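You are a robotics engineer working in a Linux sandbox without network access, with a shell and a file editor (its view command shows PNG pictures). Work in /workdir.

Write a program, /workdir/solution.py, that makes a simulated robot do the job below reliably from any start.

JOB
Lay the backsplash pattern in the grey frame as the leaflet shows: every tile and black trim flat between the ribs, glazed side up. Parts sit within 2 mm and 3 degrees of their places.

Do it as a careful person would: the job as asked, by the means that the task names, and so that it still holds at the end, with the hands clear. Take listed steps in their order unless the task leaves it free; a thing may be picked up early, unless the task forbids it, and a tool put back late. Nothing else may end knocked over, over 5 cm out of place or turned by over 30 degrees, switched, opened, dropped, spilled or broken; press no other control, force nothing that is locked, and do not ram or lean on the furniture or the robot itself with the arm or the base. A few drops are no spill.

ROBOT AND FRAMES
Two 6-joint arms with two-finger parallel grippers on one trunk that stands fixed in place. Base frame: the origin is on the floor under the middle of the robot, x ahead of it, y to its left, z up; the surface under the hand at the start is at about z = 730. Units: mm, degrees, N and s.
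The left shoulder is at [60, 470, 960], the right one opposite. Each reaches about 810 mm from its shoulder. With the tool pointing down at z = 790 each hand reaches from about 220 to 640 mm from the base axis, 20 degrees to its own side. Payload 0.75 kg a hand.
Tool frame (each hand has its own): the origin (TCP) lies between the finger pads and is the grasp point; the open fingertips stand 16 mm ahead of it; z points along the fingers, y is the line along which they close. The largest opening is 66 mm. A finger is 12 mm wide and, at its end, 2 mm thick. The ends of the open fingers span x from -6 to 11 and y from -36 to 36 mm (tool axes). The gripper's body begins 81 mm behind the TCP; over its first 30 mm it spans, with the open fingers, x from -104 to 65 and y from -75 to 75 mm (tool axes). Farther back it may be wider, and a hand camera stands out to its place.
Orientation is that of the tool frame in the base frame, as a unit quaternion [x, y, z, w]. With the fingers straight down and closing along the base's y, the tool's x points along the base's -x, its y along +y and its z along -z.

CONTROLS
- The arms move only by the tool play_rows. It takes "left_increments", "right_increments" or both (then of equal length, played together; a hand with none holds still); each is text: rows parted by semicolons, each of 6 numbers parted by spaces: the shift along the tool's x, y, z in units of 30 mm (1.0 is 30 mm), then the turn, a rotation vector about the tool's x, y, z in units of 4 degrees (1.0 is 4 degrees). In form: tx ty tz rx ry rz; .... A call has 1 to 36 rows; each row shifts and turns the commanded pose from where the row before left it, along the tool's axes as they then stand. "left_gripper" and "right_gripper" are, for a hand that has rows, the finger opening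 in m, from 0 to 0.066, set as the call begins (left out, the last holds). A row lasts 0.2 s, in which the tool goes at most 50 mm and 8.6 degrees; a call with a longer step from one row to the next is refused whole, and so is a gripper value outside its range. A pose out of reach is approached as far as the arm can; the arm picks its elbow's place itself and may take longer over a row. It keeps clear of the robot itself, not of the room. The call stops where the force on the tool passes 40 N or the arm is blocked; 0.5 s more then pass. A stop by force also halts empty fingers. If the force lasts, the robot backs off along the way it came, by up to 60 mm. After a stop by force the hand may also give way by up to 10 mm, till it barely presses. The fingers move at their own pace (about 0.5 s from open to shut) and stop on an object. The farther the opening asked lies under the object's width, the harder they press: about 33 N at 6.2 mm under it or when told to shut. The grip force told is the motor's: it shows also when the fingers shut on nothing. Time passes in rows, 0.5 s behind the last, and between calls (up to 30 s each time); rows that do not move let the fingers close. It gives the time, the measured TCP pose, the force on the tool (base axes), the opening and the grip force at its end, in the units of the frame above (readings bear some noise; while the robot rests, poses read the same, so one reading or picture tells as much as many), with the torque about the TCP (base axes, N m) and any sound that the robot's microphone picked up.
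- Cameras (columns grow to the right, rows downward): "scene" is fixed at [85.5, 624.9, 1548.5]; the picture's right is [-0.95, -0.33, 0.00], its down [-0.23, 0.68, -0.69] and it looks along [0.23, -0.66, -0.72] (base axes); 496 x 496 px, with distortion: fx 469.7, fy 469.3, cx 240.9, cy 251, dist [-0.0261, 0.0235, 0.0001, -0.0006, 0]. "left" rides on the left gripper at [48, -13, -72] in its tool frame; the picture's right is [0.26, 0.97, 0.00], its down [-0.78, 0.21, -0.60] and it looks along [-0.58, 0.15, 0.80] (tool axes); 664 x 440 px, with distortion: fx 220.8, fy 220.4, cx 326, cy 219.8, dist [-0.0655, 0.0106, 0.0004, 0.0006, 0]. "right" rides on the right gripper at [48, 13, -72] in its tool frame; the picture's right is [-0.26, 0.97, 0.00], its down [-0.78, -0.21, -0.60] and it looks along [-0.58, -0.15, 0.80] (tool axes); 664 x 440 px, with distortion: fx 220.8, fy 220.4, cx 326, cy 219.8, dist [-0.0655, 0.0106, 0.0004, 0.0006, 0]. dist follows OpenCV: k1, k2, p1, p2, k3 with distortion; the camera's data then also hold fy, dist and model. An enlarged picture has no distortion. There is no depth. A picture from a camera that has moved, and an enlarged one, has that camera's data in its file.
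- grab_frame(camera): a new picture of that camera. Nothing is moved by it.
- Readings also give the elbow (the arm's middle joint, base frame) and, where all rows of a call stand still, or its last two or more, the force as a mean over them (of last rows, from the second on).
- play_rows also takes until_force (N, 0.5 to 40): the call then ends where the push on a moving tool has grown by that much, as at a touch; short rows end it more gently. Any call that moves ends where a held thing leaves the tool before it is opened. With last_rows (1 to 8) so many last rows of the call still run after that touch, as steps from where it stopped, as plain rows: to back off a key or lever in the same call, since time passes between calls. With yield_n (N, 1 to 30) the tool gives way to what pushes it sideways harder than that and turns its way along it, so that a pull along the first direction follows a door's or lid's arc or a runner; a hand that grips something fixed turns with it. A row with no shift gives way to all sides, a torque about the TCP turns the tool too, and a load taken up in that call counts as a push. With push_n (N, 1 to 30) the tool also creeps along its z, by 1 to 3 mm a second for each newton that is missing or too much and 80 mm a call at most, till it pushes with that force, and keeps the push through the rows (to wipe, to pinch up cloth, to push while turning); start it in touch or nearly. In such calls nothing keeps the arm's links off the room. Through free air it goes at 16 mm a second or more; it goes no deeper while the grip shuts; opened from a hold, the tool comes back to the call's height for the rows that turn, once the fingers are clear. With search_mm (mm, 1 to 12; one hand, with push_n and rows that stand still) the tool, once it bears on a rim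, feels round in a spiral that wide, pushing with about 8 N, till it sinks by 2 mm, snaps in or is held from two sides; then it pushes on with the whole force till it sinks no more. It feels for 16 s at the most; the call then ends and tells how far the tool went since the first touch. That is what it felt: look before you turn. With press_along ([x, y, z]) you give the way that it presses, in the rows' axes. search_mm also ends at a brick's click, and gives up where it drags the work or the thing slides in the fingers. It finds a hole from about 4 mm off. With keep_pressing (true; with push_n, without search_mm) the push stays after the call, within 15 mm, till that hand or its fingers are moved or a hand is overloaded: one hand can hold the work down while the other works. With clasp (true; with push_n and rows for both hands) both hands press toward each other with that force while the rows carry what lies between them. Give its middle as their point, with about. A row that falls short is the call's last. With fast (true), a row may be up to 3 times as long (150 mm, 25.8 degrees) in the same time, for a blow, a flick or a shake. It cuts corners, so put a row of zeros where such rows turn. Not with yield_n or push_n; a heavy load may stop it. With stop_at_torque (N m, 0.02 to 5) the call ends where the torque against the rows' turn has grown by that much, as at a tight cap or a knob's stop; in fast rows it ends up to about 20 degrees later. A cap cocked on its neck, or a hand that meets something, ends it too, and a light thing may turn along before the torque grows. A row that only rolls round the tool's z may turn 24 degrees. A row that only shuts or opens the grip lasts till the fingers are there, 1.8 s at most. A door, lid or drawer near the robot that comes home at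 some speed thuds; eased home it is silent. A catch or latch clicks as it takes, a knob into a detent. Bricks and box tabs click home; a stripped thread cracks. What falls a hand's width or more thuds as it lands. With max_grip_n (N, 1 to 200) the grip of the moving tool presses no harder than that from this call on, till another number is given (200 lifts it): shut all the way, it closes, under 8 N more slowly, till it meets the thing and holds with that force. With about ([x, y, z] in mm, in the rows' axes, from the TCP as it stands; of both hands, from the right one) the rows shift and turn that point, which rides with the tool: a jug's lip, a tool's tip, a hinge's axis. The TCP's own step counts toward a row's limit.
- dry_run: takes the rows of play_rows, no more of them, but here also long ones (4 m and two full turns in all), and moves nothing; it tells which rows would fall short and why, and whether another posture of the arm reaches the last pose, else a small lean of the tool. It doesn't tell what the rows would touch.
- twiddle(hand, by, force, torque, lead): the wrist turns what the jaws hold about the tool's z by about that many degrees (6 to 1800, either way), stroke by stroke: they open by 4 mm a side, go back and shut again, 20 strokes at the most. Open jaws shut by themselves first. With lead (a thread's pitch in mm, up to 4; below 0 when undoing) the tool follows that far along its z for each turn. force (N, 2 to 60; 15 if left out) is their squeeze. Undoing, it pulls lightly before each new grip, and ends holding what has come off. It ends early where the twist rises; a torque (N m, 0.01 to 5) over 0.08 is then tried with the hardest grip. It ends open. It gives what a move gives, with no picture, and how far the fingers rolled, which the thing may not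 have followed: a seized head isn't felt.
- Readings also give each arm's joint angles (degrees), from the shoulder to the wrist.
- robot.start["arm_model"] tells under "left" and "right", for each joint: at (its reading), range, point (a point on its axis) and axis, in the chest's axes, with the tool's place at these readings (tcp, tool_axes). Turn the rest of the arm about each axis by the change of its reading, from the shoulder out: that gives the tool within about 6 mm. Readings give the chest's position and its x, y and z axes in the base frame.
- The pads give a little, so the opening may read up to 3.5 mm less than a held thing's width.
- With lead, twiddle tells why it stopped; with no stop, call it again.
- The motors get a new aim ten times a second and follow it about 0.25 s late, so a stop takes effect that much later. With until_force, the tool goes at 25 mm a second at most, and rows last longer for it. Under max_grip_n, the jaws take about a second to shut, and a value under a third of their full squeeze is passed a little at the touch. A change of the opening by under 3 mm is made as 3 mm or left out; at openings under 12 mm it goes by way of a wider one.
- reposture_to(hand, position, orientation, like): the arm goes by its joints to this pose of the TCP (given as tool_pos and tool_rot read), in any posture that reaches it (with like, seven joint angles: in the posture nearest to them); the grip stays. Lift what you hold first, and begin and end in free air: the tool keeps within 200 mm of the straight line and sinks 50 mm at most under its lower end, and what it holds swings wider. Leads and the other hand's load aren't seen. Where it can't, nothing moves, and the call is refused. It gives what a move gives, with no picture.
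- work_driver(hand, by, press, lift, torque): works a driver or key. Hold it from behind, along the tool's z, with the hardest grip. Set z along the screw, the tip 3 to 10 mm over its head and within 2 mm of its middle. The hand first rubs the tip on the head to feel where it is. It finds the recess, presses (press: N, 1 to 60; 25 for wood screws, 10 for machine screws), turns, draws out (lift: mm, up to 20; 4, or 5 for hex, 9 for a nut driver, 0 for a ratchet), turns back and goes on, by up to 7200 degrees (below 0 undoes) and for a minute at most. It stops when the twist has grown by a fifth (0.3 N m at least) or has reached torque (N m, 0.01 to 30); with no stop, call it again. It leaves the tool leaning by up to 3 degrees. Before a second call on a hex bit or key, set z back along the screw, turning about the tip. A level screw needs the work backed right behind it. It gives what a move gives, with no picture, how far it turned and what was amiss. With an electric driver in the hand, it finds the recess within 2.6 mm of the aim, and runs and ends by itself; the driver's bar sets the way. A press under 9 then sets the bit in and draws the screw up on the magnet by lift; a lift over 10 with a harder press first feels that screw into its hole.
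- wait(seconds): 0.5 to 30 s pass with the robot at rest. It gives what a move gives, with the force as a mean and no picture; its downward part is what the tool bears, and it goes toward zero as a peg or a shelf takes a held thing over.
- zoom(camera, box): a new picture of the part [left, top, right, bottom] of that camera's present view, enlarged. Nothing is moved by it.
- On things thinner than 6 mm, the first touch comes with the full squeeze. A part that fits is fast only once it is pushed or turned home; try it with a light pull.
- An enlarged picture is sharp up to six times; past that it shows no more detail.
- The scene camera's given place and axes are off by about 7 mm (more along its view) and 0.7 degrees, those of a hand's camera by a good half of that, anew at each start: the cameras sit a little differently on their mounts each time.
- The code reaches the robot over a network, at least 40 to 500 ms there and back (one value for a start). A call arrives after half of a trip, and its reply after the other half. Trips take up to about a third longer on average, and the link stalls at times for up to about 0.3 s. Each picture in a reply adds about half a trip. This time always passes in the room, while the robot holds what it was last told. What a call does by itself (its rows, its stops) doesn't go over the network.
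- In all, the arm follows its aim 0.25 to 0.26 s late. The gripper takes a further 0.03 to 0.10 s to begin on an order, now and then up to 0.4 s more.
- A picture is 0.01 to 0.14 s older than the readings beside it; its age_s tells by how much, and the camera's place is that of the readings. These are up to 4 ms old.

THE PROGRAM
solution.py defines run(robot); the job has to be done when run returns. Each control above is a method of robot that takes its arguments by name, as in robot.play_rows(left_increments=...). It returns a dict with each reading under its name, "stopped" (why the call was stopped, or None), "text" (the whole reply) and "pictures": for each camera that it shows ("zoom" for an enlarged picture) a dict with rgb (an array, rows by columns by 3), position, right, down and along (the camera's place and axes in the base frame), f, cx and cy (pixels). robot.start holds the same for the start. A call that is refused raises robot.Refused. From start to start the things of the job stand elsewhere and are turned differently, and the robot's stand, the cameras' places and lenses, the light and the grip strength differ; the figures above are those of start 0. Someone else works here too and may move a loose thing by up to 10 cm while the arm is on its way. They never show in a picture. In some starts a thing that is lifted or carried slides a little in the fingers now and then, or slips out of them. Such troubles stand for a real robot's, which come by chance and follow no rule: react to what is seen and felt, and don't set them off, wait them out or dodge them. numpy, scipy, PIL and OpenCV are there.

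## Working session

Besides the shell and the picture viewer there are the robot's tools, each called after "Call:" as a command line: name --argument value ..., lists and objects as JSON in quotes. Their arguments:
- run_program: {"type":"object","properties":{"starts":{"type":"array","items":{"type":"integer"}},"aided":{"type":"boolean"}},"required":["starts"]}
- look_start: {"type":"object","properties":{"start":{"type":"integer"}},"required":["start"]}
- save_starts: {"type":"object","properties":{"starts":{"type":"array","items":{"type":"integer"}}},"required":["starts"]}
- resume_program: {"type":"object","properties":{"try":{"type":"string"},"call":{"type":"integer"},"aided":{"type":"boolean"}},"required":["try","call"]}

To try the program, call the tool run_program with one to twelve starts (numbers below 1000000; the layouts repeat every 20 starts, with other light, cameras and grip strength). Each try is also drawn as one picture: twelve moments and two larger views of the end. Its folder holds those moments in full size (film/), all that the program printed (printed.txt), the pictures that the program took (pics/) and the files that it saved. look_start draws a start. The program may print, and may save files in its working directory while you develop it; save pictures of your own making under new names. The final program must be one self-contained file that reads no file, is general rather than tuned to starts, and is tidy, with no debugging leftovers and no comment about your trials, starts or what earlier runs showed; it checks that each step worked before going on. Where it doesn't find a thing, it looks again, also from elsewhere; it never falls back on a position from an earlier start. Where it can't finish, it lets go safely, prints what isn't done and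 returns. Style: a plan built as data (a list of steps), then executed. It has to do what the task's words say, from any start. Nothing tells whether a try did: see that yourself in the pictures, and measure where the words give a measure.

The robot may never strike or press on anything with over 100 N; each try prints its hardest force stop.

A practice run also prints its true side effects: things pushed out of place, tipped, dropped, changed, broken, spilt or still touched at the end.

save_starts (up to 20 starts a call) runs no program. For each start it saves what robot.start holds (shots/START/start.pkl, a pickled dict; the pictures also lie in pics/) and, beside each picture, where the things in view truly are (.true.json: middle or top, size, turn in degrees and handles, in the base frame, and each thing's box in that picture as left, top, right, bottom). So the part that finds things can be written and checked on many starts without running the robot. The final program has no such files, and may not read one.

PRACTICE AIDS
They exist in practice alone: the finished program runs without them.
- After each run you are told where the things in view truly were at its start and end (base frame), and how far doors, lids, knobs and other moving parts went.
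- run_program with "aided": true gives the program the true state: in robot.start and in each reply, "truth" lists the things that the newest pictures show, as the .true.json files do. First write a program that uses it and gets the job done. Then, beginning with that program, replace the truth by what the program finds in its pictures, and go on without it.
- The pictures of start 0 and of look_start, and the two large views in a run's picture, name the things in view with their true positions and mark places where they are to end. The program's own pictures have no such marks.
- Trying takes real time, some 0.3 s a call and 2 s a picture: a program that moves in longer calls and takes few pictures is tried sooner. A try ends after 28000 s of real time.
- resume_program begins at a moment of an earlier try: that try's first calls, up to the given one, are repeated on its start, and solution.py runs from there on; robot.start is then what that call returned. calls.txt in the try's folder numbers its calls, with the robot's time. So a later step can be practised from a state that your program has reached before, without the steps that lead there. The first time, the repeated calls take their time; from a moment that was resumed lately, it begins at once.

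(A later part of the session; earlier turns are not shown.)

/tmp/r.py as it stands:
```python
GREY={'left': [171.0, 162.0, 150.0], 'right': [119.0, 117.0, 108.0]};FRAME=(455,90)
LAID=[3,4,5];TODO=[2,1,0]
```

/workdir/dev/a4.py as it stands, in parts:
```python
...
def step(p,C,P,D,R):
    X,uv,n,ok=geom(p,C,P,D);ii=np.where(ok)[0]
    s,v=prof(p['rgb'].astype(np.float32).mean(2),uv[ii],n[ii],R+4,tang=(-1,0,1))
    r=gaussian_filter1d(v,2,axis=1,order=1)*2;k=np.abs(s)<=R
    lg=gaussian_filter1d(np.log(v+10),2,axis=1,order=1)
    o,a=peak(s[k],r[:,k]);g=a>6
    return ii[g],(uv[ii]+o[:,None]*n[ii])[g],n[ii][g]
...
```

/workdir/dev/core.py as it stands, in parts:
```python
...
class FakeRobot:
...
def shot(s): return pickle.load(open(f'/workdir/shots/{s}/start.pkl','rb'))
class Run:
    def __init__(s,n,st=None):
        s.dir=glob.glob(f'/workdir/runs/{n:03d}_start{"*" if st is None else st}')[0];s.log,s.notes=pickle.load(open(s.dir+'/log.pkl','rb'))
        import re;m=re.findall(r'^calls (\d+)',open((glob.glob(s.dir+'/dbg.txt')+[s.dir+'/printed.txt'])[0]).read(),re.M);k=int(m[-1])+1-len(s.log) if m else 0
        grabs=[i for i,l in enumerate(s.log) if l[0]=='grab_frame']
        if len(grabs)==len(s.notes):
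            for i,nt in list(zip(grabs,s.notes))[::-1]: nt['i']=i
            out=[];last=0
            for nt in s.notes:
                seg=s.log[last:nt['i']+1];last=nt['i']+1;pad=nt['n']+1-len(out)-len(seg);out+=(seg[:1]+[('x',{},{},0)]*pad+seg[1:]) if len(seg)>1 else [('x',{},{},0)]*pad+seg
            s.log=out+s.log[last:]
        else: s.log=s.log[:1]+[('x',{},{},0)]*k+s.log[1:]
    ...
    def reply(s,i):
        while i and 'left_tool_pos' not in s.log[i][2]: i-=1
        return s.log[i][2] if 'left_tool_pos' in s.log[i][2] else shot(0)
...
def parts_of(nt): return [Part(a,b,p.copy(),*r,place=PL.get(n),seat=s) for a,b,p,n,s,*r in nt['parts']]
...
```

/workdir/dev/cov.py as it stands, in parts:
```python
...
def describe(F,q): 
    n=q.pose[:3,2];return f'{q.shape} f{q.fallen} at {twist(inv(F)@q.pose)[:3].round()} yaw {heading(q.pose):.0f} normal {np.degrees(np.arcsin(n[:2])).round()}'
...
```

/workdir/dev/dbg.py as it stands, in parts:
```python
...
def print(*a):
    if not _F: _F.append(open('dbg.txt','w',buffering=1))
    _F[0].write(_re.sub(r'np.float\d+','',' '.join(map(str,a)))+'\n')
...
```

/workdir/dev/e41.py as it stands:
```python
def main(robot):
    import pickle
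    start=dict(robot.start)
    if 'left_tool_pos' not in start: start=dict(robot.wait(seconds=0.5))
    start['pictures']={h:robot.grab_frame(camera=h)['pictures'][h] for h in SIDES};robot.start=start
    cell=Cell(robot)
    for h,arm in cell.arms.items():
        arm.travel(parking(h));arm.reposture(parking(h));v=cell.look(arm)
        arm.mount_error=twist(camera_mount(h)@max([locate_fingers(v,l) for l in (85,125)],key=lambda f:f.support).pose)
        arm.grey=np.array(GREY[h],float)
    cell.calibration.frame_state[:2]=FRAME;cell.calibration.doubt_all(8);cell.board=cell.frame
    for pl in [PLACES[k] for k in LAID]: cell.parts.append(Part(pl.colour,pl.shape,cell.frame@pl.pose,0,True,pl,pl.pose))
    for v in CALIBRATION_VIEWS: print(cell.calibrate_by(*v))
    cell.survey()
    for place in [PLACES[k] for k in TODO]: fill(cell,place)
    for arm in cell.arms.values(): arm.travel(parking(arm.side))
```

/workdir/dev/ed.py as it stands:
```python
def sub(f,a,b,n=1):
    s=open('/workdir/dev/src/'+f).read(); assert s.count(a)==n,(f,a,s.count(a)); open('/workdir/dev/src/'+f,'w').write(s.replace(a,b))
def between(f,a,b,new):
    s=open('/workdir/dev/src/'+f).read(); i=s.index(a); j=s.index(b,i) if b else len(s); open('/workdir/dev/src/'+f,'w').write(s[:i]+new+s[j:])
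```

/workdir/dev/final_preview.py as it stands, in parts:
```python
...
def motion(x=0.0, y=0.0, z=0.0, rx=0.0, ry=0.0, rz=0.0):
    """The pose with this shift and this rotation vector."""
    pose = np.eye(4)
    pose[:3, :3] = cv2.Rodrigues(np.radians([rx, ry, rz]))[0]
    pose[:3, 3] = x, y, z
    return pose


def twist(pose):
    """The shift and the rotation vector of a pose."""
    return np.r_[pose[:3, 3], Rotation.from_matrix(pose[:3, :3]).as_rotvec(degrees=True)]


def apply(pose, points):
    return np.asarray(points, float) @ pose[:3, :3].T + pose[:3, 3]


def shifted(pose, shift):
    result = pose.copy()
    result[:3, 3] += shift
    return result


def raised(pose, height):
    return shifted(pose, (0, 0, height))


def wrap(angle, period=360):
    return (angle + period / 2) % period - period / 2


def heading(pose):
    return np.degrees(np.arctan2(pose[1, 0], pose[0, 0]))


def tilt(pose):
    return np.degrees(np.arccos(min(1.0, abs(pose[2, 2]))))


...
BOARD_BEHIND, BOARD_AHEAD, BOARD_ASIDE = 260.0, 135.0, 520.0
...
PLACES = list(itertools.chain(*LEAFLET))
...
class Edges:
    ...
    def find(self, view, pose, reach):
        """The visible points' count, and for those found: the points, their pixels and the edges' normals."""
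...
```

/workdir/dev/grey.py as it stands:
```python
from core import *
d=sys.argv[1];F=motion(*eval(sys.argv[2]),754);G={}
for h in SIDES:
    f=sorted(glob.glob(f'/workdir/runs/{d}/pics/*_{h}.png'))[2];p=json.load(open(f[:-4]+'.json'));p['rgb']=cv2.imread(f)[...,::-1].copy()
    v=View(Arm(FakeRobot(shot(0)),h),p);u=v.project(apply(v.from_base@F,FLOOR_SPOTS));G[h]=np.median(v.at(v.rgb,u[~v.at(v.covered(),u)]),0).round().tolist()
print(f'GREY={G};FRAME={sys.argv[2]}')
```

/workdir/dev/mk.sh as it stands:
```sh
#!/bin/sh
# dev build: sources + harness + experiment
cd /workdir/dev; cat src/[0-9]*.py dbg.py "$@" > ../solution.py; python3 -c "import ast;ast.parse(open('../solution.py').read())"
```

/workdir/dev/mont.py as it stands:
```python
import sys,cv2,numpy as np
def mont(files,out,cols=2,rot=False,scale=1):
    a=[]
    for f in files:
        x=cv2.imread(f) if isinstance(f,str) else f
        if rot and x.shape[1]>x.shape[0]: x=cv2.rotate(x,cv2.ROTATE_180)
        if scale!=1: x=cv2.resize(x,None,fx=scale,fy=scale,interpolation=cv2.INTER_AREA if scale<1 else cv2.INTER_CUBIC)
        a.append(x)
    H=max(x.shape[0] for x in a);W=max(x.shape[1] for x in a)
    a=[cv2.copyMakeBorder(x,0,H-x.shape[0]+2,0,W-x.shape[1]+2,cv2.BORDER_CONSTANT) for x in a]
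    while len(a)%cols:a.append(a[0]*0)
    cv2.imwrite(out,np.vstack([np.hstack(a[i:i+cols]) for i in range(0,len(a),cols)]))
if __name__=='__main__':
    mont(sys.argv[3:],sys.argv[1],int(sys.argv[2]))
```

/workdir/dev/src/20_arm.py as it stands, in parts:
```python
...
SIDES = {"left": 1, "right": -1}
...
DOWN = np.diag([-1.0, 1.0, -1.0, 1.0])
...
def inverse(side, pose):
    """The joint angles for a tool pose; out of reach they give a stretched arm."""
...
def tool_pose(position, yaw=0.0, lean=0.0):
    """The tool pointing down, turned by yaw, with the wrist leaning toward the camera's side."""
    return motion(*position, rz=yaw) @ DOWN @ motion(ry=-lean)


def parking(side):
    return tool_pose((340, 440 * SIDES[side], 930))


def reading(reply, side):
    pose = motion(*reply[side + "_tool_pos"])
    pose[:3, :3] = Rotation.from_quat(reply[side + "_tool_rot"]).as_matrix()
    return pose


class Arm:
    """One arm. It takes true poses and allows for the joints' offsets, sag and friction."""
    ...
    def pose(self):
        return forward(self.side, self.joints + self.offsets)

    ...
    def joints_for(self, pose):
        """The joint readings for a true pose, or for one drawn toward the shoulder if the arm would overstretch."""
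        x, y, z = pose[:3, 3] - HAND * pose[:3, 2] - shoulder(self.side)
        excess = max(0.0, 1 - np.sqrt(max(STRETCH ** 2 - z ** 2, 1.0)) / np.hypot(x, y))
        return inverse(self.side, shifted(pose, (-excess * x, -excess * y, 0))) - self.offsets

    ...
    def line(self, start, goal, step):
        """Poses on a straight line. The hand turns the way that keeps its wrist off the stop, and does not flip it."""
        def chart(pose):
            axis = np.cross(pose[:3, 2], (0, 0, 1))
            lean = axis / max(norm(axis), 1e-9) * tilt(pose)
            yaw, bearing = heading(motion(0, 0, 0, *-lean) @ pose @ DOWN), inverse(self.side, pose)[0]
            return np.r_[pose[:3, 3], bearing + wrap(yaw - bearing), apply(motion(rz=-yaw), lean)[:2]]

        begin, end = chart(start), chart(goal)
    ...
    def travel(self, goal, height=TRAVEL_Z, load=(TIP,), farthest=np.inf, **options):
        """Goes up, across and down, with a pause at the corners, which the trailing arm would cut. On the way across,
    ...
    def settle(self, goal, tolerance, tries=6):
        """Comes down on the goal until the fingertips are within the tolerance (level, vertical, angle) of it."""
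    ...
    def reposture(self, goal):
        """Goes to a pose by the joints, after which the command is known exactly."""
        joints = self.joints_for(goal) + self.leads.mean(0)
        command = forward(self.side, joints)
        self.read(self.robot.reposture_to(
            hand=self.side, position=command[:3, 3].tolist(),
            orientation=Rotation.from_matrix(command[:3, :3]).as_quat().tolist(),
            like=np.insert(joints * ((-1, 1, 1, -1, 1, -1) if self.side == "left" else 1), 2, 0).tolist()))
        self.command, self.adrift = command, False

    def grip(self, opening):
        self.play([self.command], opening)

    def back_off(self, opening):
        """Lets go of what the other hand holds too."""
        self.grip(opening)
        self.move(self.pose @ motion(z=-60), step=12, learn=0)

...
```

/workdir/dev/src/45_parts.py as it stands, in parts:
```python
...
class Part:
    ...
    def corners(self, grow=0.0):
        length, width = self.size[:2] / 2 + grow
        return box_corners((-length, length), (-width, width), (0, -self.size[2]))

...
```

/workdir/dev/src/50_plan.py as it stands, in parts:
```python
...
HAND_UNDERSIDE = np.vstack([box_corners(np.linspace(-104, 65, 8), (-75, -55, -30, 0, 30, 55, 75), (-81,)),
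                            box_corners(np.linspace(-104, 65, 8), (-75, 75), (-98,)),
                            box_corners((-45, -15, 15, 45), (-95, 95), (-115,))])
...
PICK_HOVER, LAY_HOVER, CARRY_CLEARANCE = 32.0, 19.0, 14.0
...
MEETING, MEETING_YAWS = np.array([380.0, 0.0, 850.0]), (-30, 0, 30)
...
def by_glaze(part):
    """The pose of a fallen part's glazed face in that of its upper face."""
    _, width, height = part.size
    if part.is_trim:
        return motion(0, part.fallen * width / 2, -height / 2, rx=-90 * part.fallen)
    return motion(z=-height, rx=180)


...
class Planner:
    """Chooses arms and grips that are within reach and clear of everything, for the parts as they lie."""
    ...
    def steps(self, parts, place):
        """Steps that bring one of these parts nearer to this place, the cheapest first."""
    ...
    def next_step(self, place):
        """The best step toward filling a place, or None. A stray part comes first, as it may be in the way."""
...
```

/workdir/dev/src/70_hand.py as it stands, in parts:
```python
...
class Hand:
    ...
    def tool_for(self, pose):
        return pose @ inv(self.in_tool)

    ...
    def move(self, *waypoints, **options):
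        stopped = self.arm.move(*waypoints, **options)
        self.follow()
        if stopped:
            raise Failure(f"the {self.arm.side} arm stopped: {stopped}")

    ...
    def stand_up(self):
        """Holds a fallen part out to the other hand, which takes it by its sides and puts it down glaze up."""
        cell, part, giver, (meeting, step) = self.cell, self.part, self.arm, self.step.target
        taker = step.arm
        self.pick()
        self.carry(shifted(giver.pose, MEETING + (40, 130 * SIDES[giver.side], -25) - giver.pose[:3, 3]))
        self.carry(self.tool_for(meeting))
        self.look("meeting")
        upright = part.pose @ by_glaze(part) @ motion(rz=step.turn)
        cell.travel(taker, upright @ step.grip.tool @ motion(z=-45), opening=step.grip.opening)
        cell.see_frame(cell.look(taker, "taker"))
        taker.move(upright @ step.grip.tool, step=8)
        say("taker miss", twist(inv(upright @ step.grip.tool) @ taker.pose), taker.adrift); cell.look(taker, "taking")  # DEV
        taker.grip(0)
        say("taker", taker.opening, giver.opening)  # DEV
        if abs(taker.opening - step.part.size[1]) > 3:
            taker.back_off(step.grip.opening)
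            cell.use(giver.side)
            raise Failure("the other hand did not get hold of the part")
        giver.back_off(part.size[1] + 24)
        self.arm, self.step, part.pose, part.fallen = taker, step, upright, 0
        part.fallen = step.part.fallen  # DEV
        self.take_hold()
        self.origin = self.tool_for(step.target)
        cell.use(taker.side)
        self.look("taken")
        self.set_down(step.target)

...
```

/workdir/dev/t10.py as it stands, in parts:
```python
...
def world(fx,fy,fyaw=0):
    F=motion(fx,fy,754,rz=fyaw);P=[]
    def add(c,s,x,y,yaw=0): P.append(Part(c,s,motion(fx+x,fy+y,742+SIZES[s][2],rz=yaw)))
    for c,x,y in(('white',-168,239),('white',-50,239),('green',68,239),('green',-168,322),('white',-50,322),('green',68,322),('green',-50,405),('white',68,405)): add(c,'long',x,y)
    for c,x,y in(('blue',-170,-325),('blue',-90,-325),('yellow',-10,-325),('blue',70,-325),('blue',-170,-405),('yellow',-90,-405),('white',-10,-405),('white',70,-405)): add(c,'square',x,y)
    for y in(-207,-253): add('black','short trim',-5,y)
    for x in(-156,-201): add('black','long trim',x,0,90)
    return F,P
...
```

```bash
cd /workdir/dev; cat > q114.py <<'EOF'
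from core import *
log,notes=pickle.load(open('/workdir/runs/045_start1022/log.pkl','rb'))
print(len(log),[(n['n'],n['tag']) for n in notes if 243<n['n']<290])
for i in range(256,280):
    n,kw,rep,_=log[i]
    print(i,n,{k:(v if not isinstance(v,str) or len(v)<20 else v.count(';')+1) for k,v in kw.items() if k not in('like','orientation')})
    if 'left_tool_pos' in rep and n!='grab_frame':
        print('   L',rep['left_tool_pos'],inverse('left',reading(rep,'left')),'R',rep['right_tool_pos'],inverse('right',reading(rep,'right')))
        t=rep['text'];print('   ',t[:t.find('time_s')][:400], [l for l in t.split('\n') if 'reach' in l or 'short' in l])
EOF
python3 q114.py
```

```text
946 [(246, 'pick'), (248, 'pick'), (252, 'lifted'), (258, 'meeting'), (263, 'taker'), (265, 'taking'), (286, 'at'), (289, 'at')]
256 play_rows {'right_increments': 24}
   L [344.5, 437.1, 937.3] [ -6.17 -10.02 125.49  -0.7   61.92  -6.88] R [376.2, -131.4, 868.2] [ 48.34  62.41  32.58  -3.92 125.33   3.03]
     ['right hand out of reach, approached as far as the arm can: row 1 (row 1: joint 5 at its end (1 is at the shoulder); short by 6.0 mm and 3.0 degrees)']
257 grab_frame {'camera': 'right'}
258 play_rows {'left_gripper': 0.066, 'left_increments': 30}
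   L [340.1, 103.0, 870.5] [-57.04  59.04  38.8   11.92 121.01  16.95] R [381.2, -136.5, 869.2] [ 47.51  62.16  32.86  -4.07 125.25   2.71]
     ['left hand out of reach, approached as far as the arm can: row 17 (row 17: the arm would meet the other arm; short by 14.0 mm and 5.0 degrees)']
259 play_rows {'left_increments': 11}
   L [340.3, 102.9, 870.6] [-57.03  59.11  38.64  11.94 121.1   16.99] R [381.3, -136.6, 869.4] [ 47.49  62.15  32.85  -4.08 125.27   2.69]
     ['left hand out of reach, approached as far as the arm can: row 1 (row 1: the arm would meet the other arm; short by 17.0 mm and 6.0 degrees)']
260 play_rows {'left_increments': 12}
   L [340.3, 102.7, 870.7] [-57.07  59.04  38.73  12.01 120.98  17.11] R [381.3, -136.6, 869.7] [ 47.49  62.14  32.82  -4.08 125.32   2.68]
     ['left hand out of reach, approached as far as the arm can: row 1 (row 1: the arm would meet the other arm; short by 17.0 mm and 6.0 degrees)']
261 grab_frame {'camera': 'left'}
262 play_rows {'left_increments': 32}
   L [340.2, 102.5, 870.6] [-57.09  59.09  38.65  12.   121.01  17.1 ] R [381.4, -136.6, 870.1] [ 47.49  62.15  32.71  -4.09 125.41   2.67]
     ['left hand out of reach, approached as far as the arm can: row 1 (row 1: the arm would meet the other arm; short by 11.0 mm and 2.0 degrees)']
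263 grab_frame {'camera': 'left'}
264 play_rows {'left_gripper': 0.0, 'left_increments': 1}
   L [340.1, 102.3, 870.4] [-57.1   59.38  38.18  12.   121.37  17.32] R [381.3, -136.5, 870.4] [ 47.45  62.06  32.81  -3.93 125.34   2.84]
     []
265 play_rows {'left_gripper': 0.066, 'left_increments': 1}
   L [340.0, 102.2, 870.3] [-57.11  59.4   38.17  11.99 121.38  17.3 ] R [381.1, -136.2, 870.7] [ 47.48  62.09  32.69  -3.91 125.43   2.87]
     []
266 play_rows {'left_increments': 5}
   L [339.9, 102.1, 870.3] [-57.13  59.41  38.14  11.98 121.39  17.29] R [381.1, -136.2, 870.9] [ 47.48  62.08  32.67  -3.91 125.46   2.87]
     ['left hand out of reach, approached as far as the arm can: row 1 (row 1: the arm would meet the other arm; short by 16.0 mm and 1.0 degrees)']
267 play_rows {'left_increments': 1}
   L [339.5, 102.4, 886.2] [-57.26  59.29  35.66  12.75 124.62  18.05] R [383.1, -136.0, 878.8] [ 47.2   61.07  32.69  -3.58 125.41   1.32]
     []
268 play_rows {'left_increments': 19}
   L [348.7, 432.4, 938.0] [ -6.56  -9.54 124.87  -1.42  61.53  -5.92] R [378.6, -131.7, 879.0] [ 48.08  61.    32.8   -3.88 125.34   3.08]
     []
269 play_rows {'left_increments': 1}
   L [346.6, 433.5, 961.4] [ -6.29 -11.66 122.16  -1.53  66.59  -5.71] R [378.6, -131.7, 878.9] [ 48.08  61.    32.81  -3.88 125.33   3.08]
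     []
270 reposture_to {'hand': 'left', 'position': [348.33012140181745, 436.5860938311037, 963.6529177305092]}
   L [347.1, 436.3, 961.1] [ -6.27 -11.48 122.02  -0.66  66.73  -6.6 ] R [378.6, -131.7, 878.8] [ 48.07  61.2   32.5   -3.86 125.57   3.02]
     []
271 play_rows {'left_increments': 2}
   L [346.9, 437.1, 932.1] [ -6.21  -8.66 125.17  -0.54  61.6   -6.65] R [378.6, -131.7, 878.7] [ 48.07  61.2   32.51  -3.86 125.56   3.02]
     []
272 play_rows {'right_increments': 1}
   L [346.8, 437.1, 931.9] [ -6.21  -8.59 125.13  -0.55  61.68  -6.64] R [377.5, -131.6, 888.4] [ 48.12  59.69  33.36  -3.71 125.6    3.08]
     ['right hand out of reach, approached as far as the arm can: row 1 (row 1: joint 5 at its end (1 is at the shoulder); short by 22.0 mm and 1.0 degrees)']
273 play_rows {'right_increments': 17}
   L [346.3, 437.1, 931.4] [ -6.21  -8.57 125.21  -0.57  61.69  -6.63] R [351.6, -92.4, 823.3] [ 63.23  45.15  71.84 -27.21  81.54 -39.92]
     []
274 play_rows {'right_increments': 2}
   L [346.2, 437.1, 931.2] [ -6.21  -8.57 125.25  -0.57  61.65  -6.64] R [349.6, -93.4, 863.9] [ 63.27  41.27  70.67 -26.6   86.21 -41.8 ]
     []
275 reposture_to {'hand': 'right', 'position': [350.3665234110942, -93.6868291352656, 858.5450494052752]}
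   L [346.1, 437.2, 931.0] [ -6.19  -8.57 125.29  -0.57  61.6   -6.62] R [348.8, -94.4, 855.2] [ 63.28  42.31  70.66 -26.55  86.03 -42.14]
     []
276 play_rows {'right_increments': 3}
   L [346.0, 437.2, 930.9] [ -6.2   -8.58 125.32  -0.57  61.58  -6.62] R [348.2, -98.5, 802.8] [ 63.18  47.4   72.25 -27.    81.14 -40.14]
     []
277 play_rows {'right_increments': 3}
   L [346.0, 437.5, 930.4] [ -6.13  -8.46 125.31  -0.59  61.6   -6.54] R [347.9, -97.1, 785.3] [ 63.03  49.31  71.99 -26.47  79.35 -39.41]
     []
278 play_rows {'right_gripper': 0.053, 'right_increments': 1}
   L [346.0, 437.5, 930.3] [ -6.21  -8.45 125.31  -0.45  61.59  -6.68] R [348.6, -95.7, 784.1] [ 63.    49.56  71.66 -26.4   79.17 -39.35]
     []
279 play_rows {'right_increments': 3}
   L [345.9, 437.5, 930.1] [ -6.21  -8.45 125.36  -0.45  61.55  -6.68] R [347.8, -96.0, 816.9] [ 63.05  45.87  71.81 -26.11  82.24 -40.44]
     []
```

```bash
cd /workdir/dev; sed -i 's/range(256,280)/range(247,257)/' q114.py; python3 q114.py; sed -n 560,600p /workdir/runs/045_start1022/dbg.txt | grep -v "locate\|frame " | cut -c1-200
```

```text
946 [(246, 'pick'), (248, 'pick'), (252, 'lifted'), (258, 'meeting'), (263, 'taker'), (265, 'taking'), (286, 'at'), (289, 'at')]
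247 play_rows {'right_increments': 1}
   L [345.1, 437.3, 936.8] [ -6.19  -9.86 125.43  -0.57  61.84  -6.85] R [343.8, -89.1, 792.6] [ 63.92  49.51  70.05 -26.31  81.25 -39.75]
     []
248 grab_frame {'camera': 'right'}
249 play_rows {'right_increments': 2}
   L [345.0, 437.3, 936.9] [ -6.19  -9.89 125.44  -0.57  61.86  -6.85] R [348.7, -96.8, 785.4] [ 63.02  49.4   71.82 -26.63  79.4  -39.65]
     []
250 play_rows {'right_gripper': 0.0, 'right_increments': 1}
   L [344.9, 437.3, 936.9] [ -6.2   -9.91 125.45  -0.57  61.86  -6.85] R [348.4, -97.2, 785.4] [ 63.02  49.39  71.87 -26.6   79.48 -39.67]
     []
251 play_rows {'right_increments': 1}
   L [344.9, 437.3, 937.0] [ -6.2   -9.91 125.44  -0.57  61.88  -6.86] R [347.1, -98.5, 807.3] [ 63.04  46.99  71.93 -26.26  81.95 -41.04]
     []
252 grab_frame {'camera': 'right'}
253 play_rows {'right_increments': 9}
   L [344.8, 437.4, 937.1] [ -6.18  -9.94 125.45  -0.57  61.9   -6.84] R [428.1, -130.7, 825.8] [ 53.71  48.77  64.59 -28.88  83.74 -51.36]
     []
254 play_rows {'right_increments': 36}
   L [344.6, 437.1, 937.2] [ -6.25  -9.98 125.47  -0.57  61.92  -7.02] R [389.3, -130.7, 845.5] [ 50.04  67.76  26.7  -12.23 125.42 -11.4 ]
     ['right hand out of reach, approached as far as the arm can: row 12 (row 12: joint 5 at its end (1 is at the shoulder); short by 3.0 mm and 3.0 degrees)']
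255 play_rows {'right_increments': 24}
   L [344.6, 437.1, 937.2] [ -6.25  -9.98 125.47  -0.57  61.92  -7.02] R [379.4, -133.3, 865.6] [ 48.58  63.05  31.96  -5.91 125.44  -0.52]
     ['right hand out of reach, approached as far as the arm can: row 2 (row 2: joint 5 at its end (1 is at the shoulder); short by 3.0 mm and 3.0 degrees)']
256 play_rows {'right_increments': 24}
   L [344.5, 437.1, 937.3] [ -6.17 -10.02 125.49  -0.7   61.92  -6.88] R [376.2, -131.4, 868.2] [ 48.34  62.41  32.58  -3.92 125.33   3.03]
     ['right hand out of reach, approached as far as the arm can: row 1 (row 1: joint 5 at its end (1 is at the shoulder); short by 6.0 mm and 3.0 degrees)']
   taker 44.0 44.0
   held 58 58 moved [-0.01  0.03 -0.14 -0.53  2.56  0.31] 44.0
   held 58 59 moved [ 0.03 -0.    0.03 -0.04 -0.19  0.15] 44.0
   STEP blue square tile at row 1, column 1 lay left 0/0/0/5.0 call 962 (array([ 1, -1]), 10, -90, (3.5))
   part 84 84 moved [ 2.05  2.46 -0.53 -0.36 -0.3  -0.04] 226.0
   part 84 84 moved [-0.22  0.    0.31 -0.38 -0.19 -0.16] 314.0
   grasp miss [-0.29  0.83  0.06  0.14 -0.19  0.23]
   held 61 61 moved [ 0.58  0.12 -0.3   0.41 -0.42 -0.47] 44.0
   held 62 62 moved [ 0.03  0.03 -0.13  0.1   0.02 -0.02] 44.0
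   gap above [ 4.11  3.42 10.83]
   held 61 61 moved [-0.04 -0.04  0.24 -0.06 -0.19  0.07] 44.0
   gap landed [4.38 2.3  1.05] [-0.46 -0.13  0.19] [-0.21 -0.24 -0.78  0.24 -0.38 -0.21]
   gap [1.86 1.57 2.18] aimed [ 1.38 -0.7   0.8 ] [ 0.14  0.11 -0.04] [-0.23 -2.35  0.07 -0.06 -0.29 -0.26]
   gap [0.81 0.16 0.05] aimed [-0.7 -0.7  0.8] [-0.19 -0.04  0.12] [-0.38 -0.37 -0.33 -0.07  0.01 -0.38]
   gap [-1.3   2.09  2.25] aimed [-0.7  -0.2   0.55] [ 0.22 -0.27  0.24] [-0.25 -2.21 -0.57  0.22  0.05 -0.15]
   gap [-1.31  0.52  2.35] aimed [-1.5 -0.7  0.8] [0.06 0.05 0.12] [-0.18 -2.19 -0.16  0.04 -0.21 -0.09]
   gap [-0.92 -0.08 -0.04] aimed [-1.5 -0.7  0. ] [-0.02  0.11 -0.05] [-0.18 -0.33 -0.27 -0.01 -0.11 -0.17]
   held 60 60 moved [ 0.02  0.12 -0.2  -0.06  0.05  0.06] 44.0
   gap seated [-0.8  -0.06 -0.13]
calls 993 real s 2320 robot s 2322.8
```

```bash
cd /workdir/dev; cat > q115.py <<'EOF'
from core import *
log,notes=pickle.load(open('/workdir/runs/045_start1022/log.pkl','rb'))
nt=[n for n in notes if n['n']==246][0];parts=parts_of(nt)
arms=[]
for h in SIDES:
    a=Arm(FakeRobot(log[253][2]),h);a.offsets=[n for n in notes if n['side']==h and n['n']<=252][-1]['off'];arms.append(a)
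P=Planner(arms,nt['frame'],nt['frame'],parts,Counter())
st=P.next_step(PLACES[0]);meeting,put=st.target
print(st.arm.side,st.grip,st.turn,twist(meeting),put.grip,put.turn)
a=st.arm;goal=meeting@st.grip.tool
print(a.joints_for(goal),put.arm.joints_for(meeting@by_glaze(st.part)@motion(rz=put.turn)@put.grip.tool))
for p in a.line(a.pose,goal,40): print(p[:3,3],p[:3,2],a.joints_for(p))
EOF
python3 q115.py; cat q112.py
```

```text
right Grip(lean=16, roll=0, offset=-12, depth=8.0, opening=np.float64(59.0), cost=25.25) 0 [380.     0.   910.    69.28  69.28 -69.28] Grip(lean=20, roll=0, offset=12, depth=7.5, opening=np.float64(66.0), cost=-4.888888888888889) 0
[ 40.78  30.91 103.85 104.06  50.46  47.79] [ -39.18   31.08  105.43 -105.41   47.37  -45.66]
[ 421.51 -128.92  828.1 ] [ 0.14 -0.5  -0.86] [ 53.77  51.69  58.74 -27.87  89.63 -47.25]
[ 420.22 -125.23  831.1 ] [ 0.09 -0.53 -0.84] [ 53.69  54.99  52.15 -26.76  95.85 -43.33]
[ 418.92 -121.54  834.09] [ 0.03 -0.55 -0.83] [ 53.45  58.82  44.5  -25.55 102.52 -39.6 ]
[ 417.62 -117.85  837.09] [-0.03 -0.57 -0.82] [ 53.09  63.58  34.97 -24.35 110.04 -36.12]
[ 416.32 -114.16  840.09] [-0.09 -0.59 -0.8 ] [ 52.6   67.62  26.86 -22.92 116.86 -32.21]
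[ 415.03 -110.47  843.08] [-0.16 -0.59 -0.79] [ 52.    67.61  26.86 -20.48 119.73 -26.59]
[ 413.73 -106.78  846.08] [-0.22 -0.59 -0.78] [ 51.29  67.6   26.86 -17.61 122.38 -20.81]
[ 412.43 -103.1   849.08] [-0.29 -0.58 -0.76] [ 50.5   67.6   26.86 -14.3  124.78 -14.82]
[411.13 -99.41 852.07] [-0.36 -0.56 -0.75] [ 49.64  67.6   26.86 -10.55 126.89  -8.6 ]
[409.84 -95.72 855.07] [-0.43 -0.53 -0.73] [ 48.7   67.62  26.86  -6.37 128.64  -2.14]
[408.54 -92.03 858.06] [-0.5  -0.49 -0.71] [ 47.71  67.64  26.86  -1.79 130.01   4.53]
[407.24 -88.34 861.06] [-0.56 -0.45 -0.7 ] [ 46.68  67.67  26.86   3.11 130.94  11.37]
[405.95 -84.65 864.06] [-0.62 -0.4  -0.68] [ 45.62  67.71  26.86   8.27 131.4   18.3 ]
[404.65 -80.96 867.05] [-0.67 -0.33 -0.66] [ 44.53  67.76  26.86  13.56 131.37  25.24]
[403.35 -77.27 870.05] [-0.72 -0.27 -0.64] [ 43.44  67.81  26.86  18.88 130.82  32.07]
[402.05 -73.58 873.05] [-0.76 -0.19 -0.63] [ 42.34  67.87  26.86  24.09 129.77  38.68]
[400.76 -69.89 876.04] [-0.79 -0.11 -0.61] [ 41.26  67.93  26.86  29.12 128.22  44.99]
[399.46 -66.2  879.04] [-0.81 -0.03 -0.59] [ 40.2   68.    26.86  33.87 126.19  50.93]
[398.16 -62.51 882.03] [-0.82  0.06 -0.57] [ 39.19  68.08  26.86  38.3  123.71  56.45]
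[396.86 -58.82 885.03] [-0.82  0.15 -0.55] [ 38.23  68.16  26.86  42.38 120.82  61.53]
[395.57 -55.13 888.03] [-0.81  0.24 -0.53] [ 37.33  68.25  26.86  46.11 117.53  66.18]
[394.27 -51.45 891.02] [-0.79  0.33 -0.51] [ 36.53  68.35  26.86  49.5  113.87  70.41]
[392.97 -47.76 894.02] [-0.76  0.42 -0.49] [ 35.83  64.66  34.44  51.49 107.71  70.93]
[391.68 -44.07 897.01] [-0.73  0.5  -0.47] [ 35.26  59.02  45.88  53.45 100.46  69.46]
[390.38 -40.38 900.01] [-0.68  0.58 -0.45] [34.84 54.51 55.06 56.22 93.89 68.53]
[389.08 -36.69 903.01] [-0.62  0.66 -0.43] [34.61 50.56 63.12 59.57 87.66 67.6 ]
[387.78 -33.   906.  ] [-0.55  0.73 -0.41] [34.58 46.97 70.46 63.49 81.65 66.45]
[386.49 -29.31 909.  ] [-0.47  0.79 -0.39] [34.79 43.66 77.24 68.02 75.82 64.94]
[385.19 -25.62 912.  ] [-0.39  0.85 -0.36] [35.29 40.6  83.53 73.27 70.18 62.96]
[383.89 -21.93 914.99] [-0.3   0.89 -0.34] [36.1  37.79 89.35 79.34 64.76 60.4 ]
[382.59 -18.24 917.99] [-0.2   0.93 -0.32] [37.26 35.22 94.71 86.38 59.61 57.11]
[381.3  -14.55 920.98] [-0.1   0.95 -0.3 ] [38.81 32.91 99.56 94.56 54.8  52.96]
[380.   -10.86 923.98] [-0.    0.96 -0.28] [ 40.78  30.91 103.85 104.06  50.46  47.79]
from cov import *
rng=np.random.default_rng(0)
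for fx,fy in ((455,90),(405,-60),(555,40)):
    F,P=world(fx,fy,0)
    for i in range(len(P)):
        if P[i].is_trim or i%3: continue
        Q=deepcopy(P);q=Q[i];q.fallen=1;q.stray=True
        if i%2: settle(q,F,Q,F[:2,3]+rng.uniform(-1,1,2)*(80,130),rng.uniform(0,360),rng)
        place=next(p for p in PLACES if p.kind==q.kind);t=time.time()
        s=Planner(list(arms.values()),F,motion(*F[:3,3]),Q,Counter()).steps([q],place)
        if not s: print(describe(F,q),'NONE');continue
        s=s[0];m,put=s.target;gt=m@s.grip.tool;tt=m@by_glaze(q)@motion(rz=put.turn)@put.grip.tool
        print(describe(F,q),f'{time.time()-t:.1f}s',s.arm.side,s.grip.lean,s.grip.depth,'| tilt',round(tilt(gt)),round(tilt(tt)),'cam up',gt[2,0]>0,tt[2,0]>0,'take',put.grip.lean,put.grip.offset,s.arm.joints_for(gt).round(),put.arm.joints_for(tt).round(),round(s.cost))
```

```bash
cd /workdir/dev; cat src/10_geom.py; cat cov.py
```

```text
# ---------------------------------------------------------------- geometry

def motion(x=0.0, y=0.0, z=0.0, rx=0.0, ry=0.0, rz=0.0):
    """The pose with this shift and this rotation vector."""
    pose = np.eye(4)
    pose[:3, :3] = cv2.Rodrigues(np.radians([rx, ry, rz]))[0]
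    pose[:3, 3] = x, y, z
    return pose


def twist(pose):
    """The shift and the rotation vector of a pose."""
    return np.r_[pose[:3, 3], Rotation.from_matrix(pose[:3, :3]).as_rotvec(degrees=True)]


def apply(pose, points):
    return np.asarray(points, float) @ pose[:3, :3].T + pose[:3, 3]


def shifted(pose, shift):
    result = pose.copy()
    result[:3, 3] += shift
    return result


def raised(pose, height):
    return shifted(pose, (0, 0, height))


def wrap(angle, period=360):
    return (angle + period / 2) % period - period / 2


def heading(pose):
    return np.degrees(np.arctan2(pose[1, 0], pose[0, 0]))


def tilt(pose):
    return np.degrees(np.arccos(min(1.0, abs(pose[2, 2]))))


def first(items):
    return items[0]


def spread(*deviations):
    """A covariance with these standard deviations."""
    return np.diag(np.square(np.array(deviations, float)))


def box_corners(xs, ys, zs):
    return np.array(list(itertools.product(xs, ys, zs)), float)


def sample_lines(lines, step, margin, fewest=2):
    """Evenly spaced points on line segments, and the segments' directions there."""
    points, directions = [], []
    for start, end in np.array(lines, float):
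        length = norm(end - start)
        along = (end - start) / length
        for distance in np.linspace(margin, length - margin, max(fewest, int((length - 2 * margin) / step) + 1)):
            points.append(start + along * distance)
            directions.append(along)
    return np.array(points), np.array(directions)


def rectangle(length, width, z=0.0):
    """The sides of a centred rectangle, anticlockwise from above."""
    corners = [(sx * length / 2, sy * width / 2, z) for sx, sy in ((1, -1), (1, 1), (-1, 1), (-1, -1))]
    return list(zip(corners, corners[1:] + corners[:1]))

# planner coverage for parts dropped along the real carry paths: cov.py SEED "[(fx,fy)..]" N [tile|trim]
from t12 import *
from scipy.optimize import linprog
from copy import deepcopy
arms={h:Arm(FakeRobot(shot(0)),h) for h in SIDES}
from scipy.spatial import cKDTree
_R=cKDTree(sample_lines(rib_lines(),1.0,0.0)[0][:,:2])
def rest(p,F,P,xy,yaw):
    L,W,H=p.size;g=box_corners(np.linspace(-L/2+.8,L/2-.8,int(L/1.5)),np.linspace(-W/2+.8,W/2-.8,int(W/1.5)),(0,));T=motion(*xy,0,rz=yaw);X=apply(T,g)
    h=np.where(over_frame(F,X),754.,742.);d=_R.query(apply(inv(F),X)[:,:2])[0];h[d<1.0]=759
    for o in P:
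        if o is not p:
            m=o.spans(X);n=o.pose[:3,2];h=np.where(m,np.maximum(h,o.pose[2,3]-((X-o.pose[:3,3])[:,:2]@n[:2])/n[2]),h)
    k=h>742;k[[0,int(W/1.5)-1,-int(W/1.5),-1]]=True
    r=linprog([1,0,0],A_ub=-np.c_[np.ones(k.sum()),g[k,:2]],b_ub=-h[k],bounds=[(None,None)]*3).x
    pitch,roll=-np.degrees(np.arctan(r[1])),np.degrees(np.arctan(r[2]))
    p.pose=T@motion(z=r[0])@motion(ry=pitch)@motion(rx=roll)@motion(z=H)
    return roll,pitch
def settle(p,F,P,xy,yaw,rng):
    roll,pitch=rest(p,F,P,xy,yaw)
    if p.is_trim and abs(roll)>25 and not p.fallen:
        p.fallen=-int(np.sign(roll));xy=xy+motion(rz=yaw)[:2,1]*p.fallen*14;roll,pitch=rest(p,F,P,xy,yaw)
    for k in range(12):
        if tilt(p.pose)<32: break
        xy=xy+3*p.pose[:2,2]/norm(p.pose[:2,2]);rest(p,F,P,xy,yaw)
def do(s,F,P,place,rng):
    p=s.part;p.stray=True
    if s.action=='lay':
        if p.is_trim:
            p.pose=F@replace(s.target,roll=0).pose(p,(s.target.slack[0],0,0));return False
        return True
    if s.action=='put_down': p.pose=s.target
    if s.action=='clear_away': p.pose=s.target[0]
    if s.action=='stand_up': p.pose=s.target[1].target;p.fallen=0
    if s.action=='shove':
        q=p.pose@motion(rz=s.turn)@motion(s.target)@motion(rz=-s.turn)
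        if norm((q-F@place.pose)[:2,3])<6 and not p.fallen and abs(wrap(heading(inv(F@place.pose)@q),360/len(p.turns)))<8: return True
        settle(p,F,P,q[:2,3],heading(q),rng)
    return False
def chain(F,P,p,place,rng):
    seq='';fails=Counter()
    for it in range(8):
        s=Planner(list(arms.values()),F,motion(*F[:3,3]),P,fails).next_step(place)
        if not s: return seq+'NONE'
        seq+={'lay':'L','put_down':'p','shove':'s','stand_up':'U','clear_away':'c'}[s.action]+('' if s.part is p else '!')
        if s.action=='shove': fails['shove']+=1
        if s.action=='lay': return seq if s.part is p else seq+'OTHER'
        if do(s,F,P,place,rng): return seq
    return seq+'LOOP'
def cases(fx,fy,fa,n,kind,rng):
    F,P=world(fx,fy,fa)
    for place in order(F):
        for it in range(4):
            s=Planner(list(arms.values()),F,motion(*F[:3,3]),P,Counter()).next_step(place);p=s.part
            if s.action=='shove': break
            a=p.pose@motion(rz=s.turn);b=F@s.target.seat if s.action=='lay' else s.target
            if p.is_trim==(kind=='trim'):
              for k in range(n):
                t=np.clip(rng.uniform(-0.1,1.15),0,1);Q=deepcopy(P);q=Q[P.index(p)];q.stray=True
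                bearing=inverse(s.arm.side,a)[0];turn=wrap(heading(b)-bearing)-wrap(heading(a)-bearing)
                if p.is_trim and rng.random()<0.3: q.fallen=int(rng.choice((1,-1)))
                settle(q,F,Q,(a+t*(b-a))[:2,3]+rng.normal(size=2)*7,heading(a)+t*turn+rng.normal()*(4 if p.is_trim else 12),rng)
                yield F,Q,q,place,t
            if s.action=='lay': break
            do(s,F,P,place,rng)
        p.pose=F@place.pose;p.place=place;p.seat=place.pose;p.fallen=0
def describe(F,q): 
    n=q.pose[:3,2];return f'{q.shape} f{q.fallen} at {twist(inv(F)@q.pose)[:3].round()} yaw {heading(q.pose):.0f} normal {np.degrees(np.arcsin(n[:2])).round()}'
if __name__=='__main__':
    rng=np.random.default_rng(int(sys.argv[1]));bad=[];N=Counter()
    for fx,fy,*fa in eval(sys.argv[2]):
        T=time.time();C=Counter()
        for F,Q,q,place,t in cases(fx,fy,fa[0] if fa else 0,int(sys.argv[3]),sys.argv[4],rng):
            keep=deepcopy((F,Q,Q.index(q),place));d=describe(F,q);r=chain(F,Q,q,place,rng);C[r]+=1
            if r[-4:] in('NONE','LOOP','THER'): print((fx,fy),place.name[-15:],f't {t:.2f}',d,r,flush=True);bad.append(keep)
        print('==',fx,fy,round(time.time()-T),'s',sum(C.values()),dict(C.most_common()),flush=True)
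    pickle.dump([(F,[(p.colour,p.shape,p.pose,p.place and p.place.name,p.seat,p.fallen,p.stray) for p in Q],i,pl.name) for F,Q,i,pl in bad],open(f'bad_{sys.argv[4]}_{sys.argv[1]}.pkl','wb'))
```

```bash
cd /workdir/dev; cat > tmp_ed.py <<'EOF'
from ed import *
sub('20_arm.py','''def parking(side):''','''def lean_of(pose):
    """The rotation vector by which the tool leans away from straight down."""
    axis = np.cross(pose[:3, 2], (0, 0, 1))
    return axis / max(norm(axis), 1e-9) * tilt(pose)


def yaw_of(pose):
    """The tool's yaw if it were set straight down."""
    return heading(motion(0, 0, 0, *-lean_of(pose)) @ pose @ DOWN)


def parking(side):''')
sub('20_arm.py','''            axis = np.cross(pose[:3, 2], (0, 0, 1))
            lean = axis / max(norm(axis), 1e-9) * tilt(pose)
            yaw, bearing = heading(motion(0, 0, 0, *-lean) @ pose @ DOWN), inverse(self.side, pose)[0]
            return np.r_[pose[:3, 3], bearing + wrap(yaw - bearing), apply(motion(rz=-yaw), lean)[:2]]
''','''            yaw, bearing = yaw_of(pose), inverse(self.side, pose)[0]
            return np.r_[pose[:3, 3], bearing + wrap(yaw - bearing), apply(motion(rz=-yaw), lean_of(pose))[:2]]
''')
sub('70_hand.py','''        self.carry(shifted(giver.pose, MEETING + (40, 130 * SIDES[giver.side], -25) - giver.pose[:3, 3]))
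''','''        self.carry(tool_pose(MEETING + (40, 130 * SIDES[giver.side], -25), yaw_of(self.tool_for(meeting))))
''')
EOF
python3 tmp_ed.py
cat > q116.py <<'EOF'
# joint ranges along the paths of stand-ups
from cov import *
class Sim(Arm):
    def play(s,commands,opening=None,**o):
        for c in commands:
            s.command=c;s.trace.append(inverse(s.side,c)-s.leads.mean(0))
        s.joints=s.trace[-1] if s.trace else s.joints
def sim(h,pose):
    a=Sim(FakeRobot(shot(0)),h);a.leads*=0;a.adrift=False;a.joints=inverse(h,pose);a.command=pose;a.trace=[];return a
def bad(a):
    t=np.array(a.trace);a.trace=[];out=[]
    if t[:,4].max()>123: out.append(f'bend {t[:,4].max():.0f}')
    if t[:,1].max()>69: out.append(f'lift {t[:,1].max():.0f}')
    if abs(t[:,5]).max()>170: out.append(f'spin {abs(t[:,5]).max():.0f}')
    if abs(t[:,3]).max()>150: out.append(f'roll {abs(t[:,3]).max():.0f}')
    if min(map(wrist_room,t))<-3: out.append(f'room {min(map(wrist_room,t)):.0f}')
    if len(t)>1 and abs(np.diff(t[:,3:],axis=0)).max()>45: out.append(f'jump {abs(np.diff(t[:,3:],axis=0)).max():.0f}')
    return out
def carry(a,part,in_tool,goal,F):
    load=np.vstack([apply(in_tool,part.corners()),HAND_UNDERSIDE]);a.travel(goal,height=774+CARRY_CLEARANCE,load=load,farthest=F[0,3]+BOARD_AHEAD);return bad(a)
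rng=np.random.default_rng(int(sys.argv[1]));C=Counter()
for fx,fy in ((455,90),(405,-60),(555,40),(505,-10)):
    F,P=world(fx,fy,0)
    for k in range(int(sys.argv[2])):
        Q=deepcopy(P);q=rng.choice([p for p in Q if p.is_trim==(k%2==0)]);q.fallen=int(rng.choice((1,-1))) if q.is_trim else 1;q.stray=True
        settle(q,F,Q,F[:2,3]+rng.uniform(-1,1,2)*(110,190)-(30,0),rng.uniform(0,360),rng)
        if not q.is_trim and k%4==1:
            ax=motion(rz=rng.uniform(0,360))[:3,0]*rng.uniform(20,45);c=q.pose[:3,3].copy();q.pose=motion(*c+(0,0,14),*ax)@motion(*-c)@q.pose
        place=next(p for p in PLACES if p.kind==q.kind)
        s=Planner(list(arms.values()),F,motion(*F[:3,3]),Q,Counter()).steps([q],place)
        if not s: C['none',q.is_trim]+=1;continue
        s=s[0];m,put=s.target;held=replace(q,fallen=-q.fallen if s.turn==180 else q.fallen);gt=m@s.grip.tool;up=m@by_glaze(held)@motion(rz=put.turn);tt=up@put.grip.tool
        res={}
        for name in('old','new'):
            g=sim(s.arm.side,raised(q.pose@motion(rz=s.turn)@s.grip.tool,25));at=MEETING+(40,130*SIDES[g.side],-25)
            stage=tool_pose(at,yaw_of(gt)) if name=='new' else shifted(g.pose,at-g.pose[:3,3])
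            res[name]=carry(g,q,inv(s.grip.tool),stage,F)+['2:'+x for x in carry(g,q,inv(s.grip.tool),gt,F)]
        g.move(g.pose@motion(z=-60),step=12);g.travel(parking(g.side));res['gpark']=bad(g)
        t=sim(put.arm.side,parking(put.arm.side));t.travel(tt@motion(z=-45));t.move(tt,step=8);res['take']=bad(t)
        res['put']=carry(t,put.part,inv(put.grip.tool),raised(put.target@put.grip.tool,19),F)
        C['ok',q.is_trim]+=1
        for n,v in res.items(): C[n,q.is_trim]+=bool(v)
        if any(res.values()): print(describe(F,q),s.arm.side,{n:v for n,v in res.items() if v},flush=True)
print(sorted(C.items()))
EOF
timeout 560 python3 q116.py 1 16
```

```text
long f1 at [-33. 186.  24.] yaw -15 normal [-31.  23.] left {'old': ['spin 180', 'jump 351', '2:bend 140'], 'new': ['spin 175', 'jump 345']}
long f1 at [-47.  34.  31.] yaw 18 normal [-37.  18.] right {'old': ['2:bend 141']}
square f1 at [-89. 130.  31.] yaw 145 normal [ -5. -35.] left {'old': ['2:bend 126']}
long f1 at [ -85. -161.   31.] yaw -8 normal [-9. 38.] right {'old': ['2:bend 133']}
long f1 at [-38. 146.  31.] yaw 119 normal [  5. -40.] left {'old': ['2:bend 127']}
[(('gpark', False), 0), (('gpark', True), 0), (('new', False), 1), (('new', True), 0), (('none', False), 1), (('none', True), 2), (('ok', False), 31), (('ok', True), 30), (('old', False), 5), (('old', True), 0), (('put', False), 0), (('put', True), 0), (('take', False), 0), (('take', True), 0)]
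```

```bash
cd /workdir/dev; cat > tmp_ed.py <<'EOF'
from ed import *
sub('70_hand.py','''            taker.back_off(step.grip.opening)
''','''            self.failures[giver.side, self.step.grip] += 1
            taker.back_off(step.grip.opening)
''')
EOF
python3 tmp_ed.py; timeout 500 python3 q116.py 2 24; python3 grey.py 043_start1022 "(455,90)" > /tmp/r.py; echo "LAID=[3,4,5];TODO=[2,1,0]" >> /tmp/r.py; ./mk.sh /tmp/r.py e41.py
```

```text
square f1 at [ 56. 105.  31.] yaw 119 normal [-14. -28.] left {'old': ['2:bend 128']}
long f1 at [-44. 149.  31.] yaw -137 normal [-28. -15.] left {'old': ['2:bend 138']}
square f1 at [-14.  42.  30.] yaw -179 normal [ -5. -36.] left {'old': ['2:bend 126']}
square f1 at [ 76. -21.  31.] yaw 116 normal [  9. -28.] right {'old': ['room -5', '2:room -5']}
long f1 at [-106.    7.   31.] yaw -123 normal [ 2. 43.] right {'old': ['2:bend 129']}
long f1 at [   2. -107.   31.] yaw -20 normal [-16.  17.] left {'old': ['room -13', 'jump 80', '2:room -13', '2:jump 80']}
long trim f1 at [-81.  89.  21.] yaw 21 normal [ 1. -0.] right {'old': ['room -7', '2:spin 179', '2:room -7', '2:jump 357'], 'new': ['2:spin 175', '2:jump 349'], 'gpark': ['spin 178', 'jump 353']}
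[(('gpark', False), 0), (('gpark', True), 1), (('new', False), 0), (('new', True), 1), (('none', False), 4), (('none', True), 5), (('ok', False), 44), (('ok', True), 43), (('old', False), 6), (('old', True), 1), (('put', False), 0), (('put', True), 0), (('take', False), 0), (('take', True), 0)]
```

Call:
resume_program --try "043_start1022" --call 133 --aided true

```text
start 1022: the program ran to its end; ended at 835 s after 257 calls; force stops 0; side effects: none; picture: runs/046_start1022/film.png
truly, at the start (base frame, mm): setting frame middle [455.0, 90.0, 750.0], turned -90.0 degrees; long tile middle [405.0, 329.0, 748.0], turned 3.0 degrees; long tile middle [405.0, 495.0, 748.0], turned -2.0 degrees; long tile middle [523.0, 412.0, 748.0], turned 0.0 degrees; long tile middle [287.0, 329.0, 748.0], turned 2.0 degrees; square tile middle [445.0, -235.0, 748.0], turned -93.0 degrees; long tile middle [405.0, 412.0, 748.0], turned 3.0 degrees; long tile middle [523.0, 329.0, 748.0], turned -2.0 degrees; long tile middle [287.0, 412.0, 748.0], turned 0.0 degrees; long tile middle [537.0, 497.0, 748.0], turned -7.0 degrees; square tile middle [365.0, -315.0, 748.0], turned -93.0 degrees; square tile middle [268.0, -226.0, 748.0], turned 174.0 degrees; square tile middle [445.0, -315.0, 748.0], turned -92.0 degrees; square tile middle [525.0, -235.0, 748.0], turned -90.0 degrees; square tile middle [285.0, -315.0, 748.0], turned -88.0 degrees; square tile middle [525.0, -315.0, 748.0], turned -93.0 degrees
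truly, at the end (base frame, mm): setting frame middle [455.0, 90.0, 750.0], turned -90.0 degrees; long tile middle [405.0, 329.0, 748.0], turned 3.0 degrees; long tile middle [405.0, 495.0, 748.0], turned -2.0 degrees; long tile middle [523.0, 412.0, 748.0], turned 0.0 degrees; long tile middle [287.0, 329.0, 748.0], turned 2.0 degrees; square tile middle [445.0, -235.0, 748.0], turned -93.0 degrees; long tile middle [405.0, 412.0, 748.0], turned 3.0 degrees; long tile middle [523.0, 329.0, 748.0], turned -2.0 degrees; long tile middle [287.0, 412.0, 748.0], turned 0.0 degrees; long tile middle [537.0, 497.0, 748.0], turned -7.0 degrees; square tile middle [365.0, -315.0, 748.0], turned -93.0 degrees; square tile middle [527.0, 210.0, 760.0], turned 180.0 degrees; square tile middle [527.0, 162.0, 760.0], turned -90.0 degrees; square tile middle [527.0, -30.0, 760.0], turned -90.0 degrees; square tile middle [527.0, 114.0, 760.0], turned -90.0 degrees; square tile middle [527.0, 18.0, 760.0], turned 0.0 degrees
calls 257 s 580
```

```bash
cd /workdir/runs/046_start1022; grep -n "STEP\|survey\|found blue\|tile at\|taker\|grasp miss" dbg.txt | cut -c1-190 | head -60
```

```text
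110:      found blue square 0 [ 284.53 -311.12  754.23    0.03   -0.66    2.37]
136:      found blue square 1 [341.48 -97.01 766.06 -44.03  -8.14  22.02]
144:   survey missing {} 20
145:   STEP blue square tile at row 1, column 3 put_down right 8/0/-12/8.0 call 111 
150:   grasp miss [-1.11  0.32 -0.44 -0.01 -0.28 -0.3 ]
154:   STEP blue square tile at row 1, column 3 lay left 0/0/0/5.0 call 127 (array([ 1, -1]), 10, -90, (3.5))
159:   grasp miss [-0.57 -1.21 -0.03  0.16 -0.28  0.02]
174:   SEAT blue square tile at row 1, column 3 [0.27 0.14 0.54] [-0.18  0.06 -0.33 -0.26  0.27 -0.22] [0.46 0.46 1.31 2.37 2.07 0.58] TRUE [0. 0. 0.] yaw 0 tilt 0 frame [455.0, 90.0] -90.0
175:   STEP white square tile at row 1, column 2 put_down right 8/0/-12/8.0 call 157 
180:   grasp miss [1.68 0.35 0.5  0.   0.2  0.14]
184:   STEP white square tile at row 1, column 2 lay left 0/0/0/5.0 call 176 (array([ 1, -1]), 10, -90, (3.5))
189:   grasp miss [-0.46 -0.41  0.3   0.08  0.16 -0.1 ]
209:   SEAT white square tile at row 1, column 2 [0.65 0.19 0.58] [-0.61  0.15  0.38  0.16  0.36 -0.1 ] [0.45 0.45 0.84 1.57 1.48 0.49] TRUE [0. 0. 0.] yaw 0 tilt 0 frame [455.0, 90.0] -90.0
210:   STEP blue square tile at row 1, column 1 stand_up right 16/0/-12/8.0 call 203 
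215:   grasp miss [-0.96 -0.15 -0.8   0.26 -0.43  0.21]
220:   taker miss [-2.48 -2.82 -0.72  0.36 -0.63  0.45] False
221:   taker 44.0 44.0
226:   STEP blue square tile at row 1, column 1 lay left 0/0/0/5.0 call 233 (array([ 1, -1]), 10, -90, (3.5))
231:   grasp miss [-0.42 -0.15  0.79  0.   -0.27  0.12]
247:   SEAT blue square tile at row 1, column 1 [0.41 0.25 0.35] [ 0.41  0.25 -0.26 -0.07  0.15  0.  ] [0.44 0.45 0.84 1.56 1.46 0.49] TRUE [0. 0. 0.] yaw 0 tilt 0 frame [455.0, 90.0] -90.0
```

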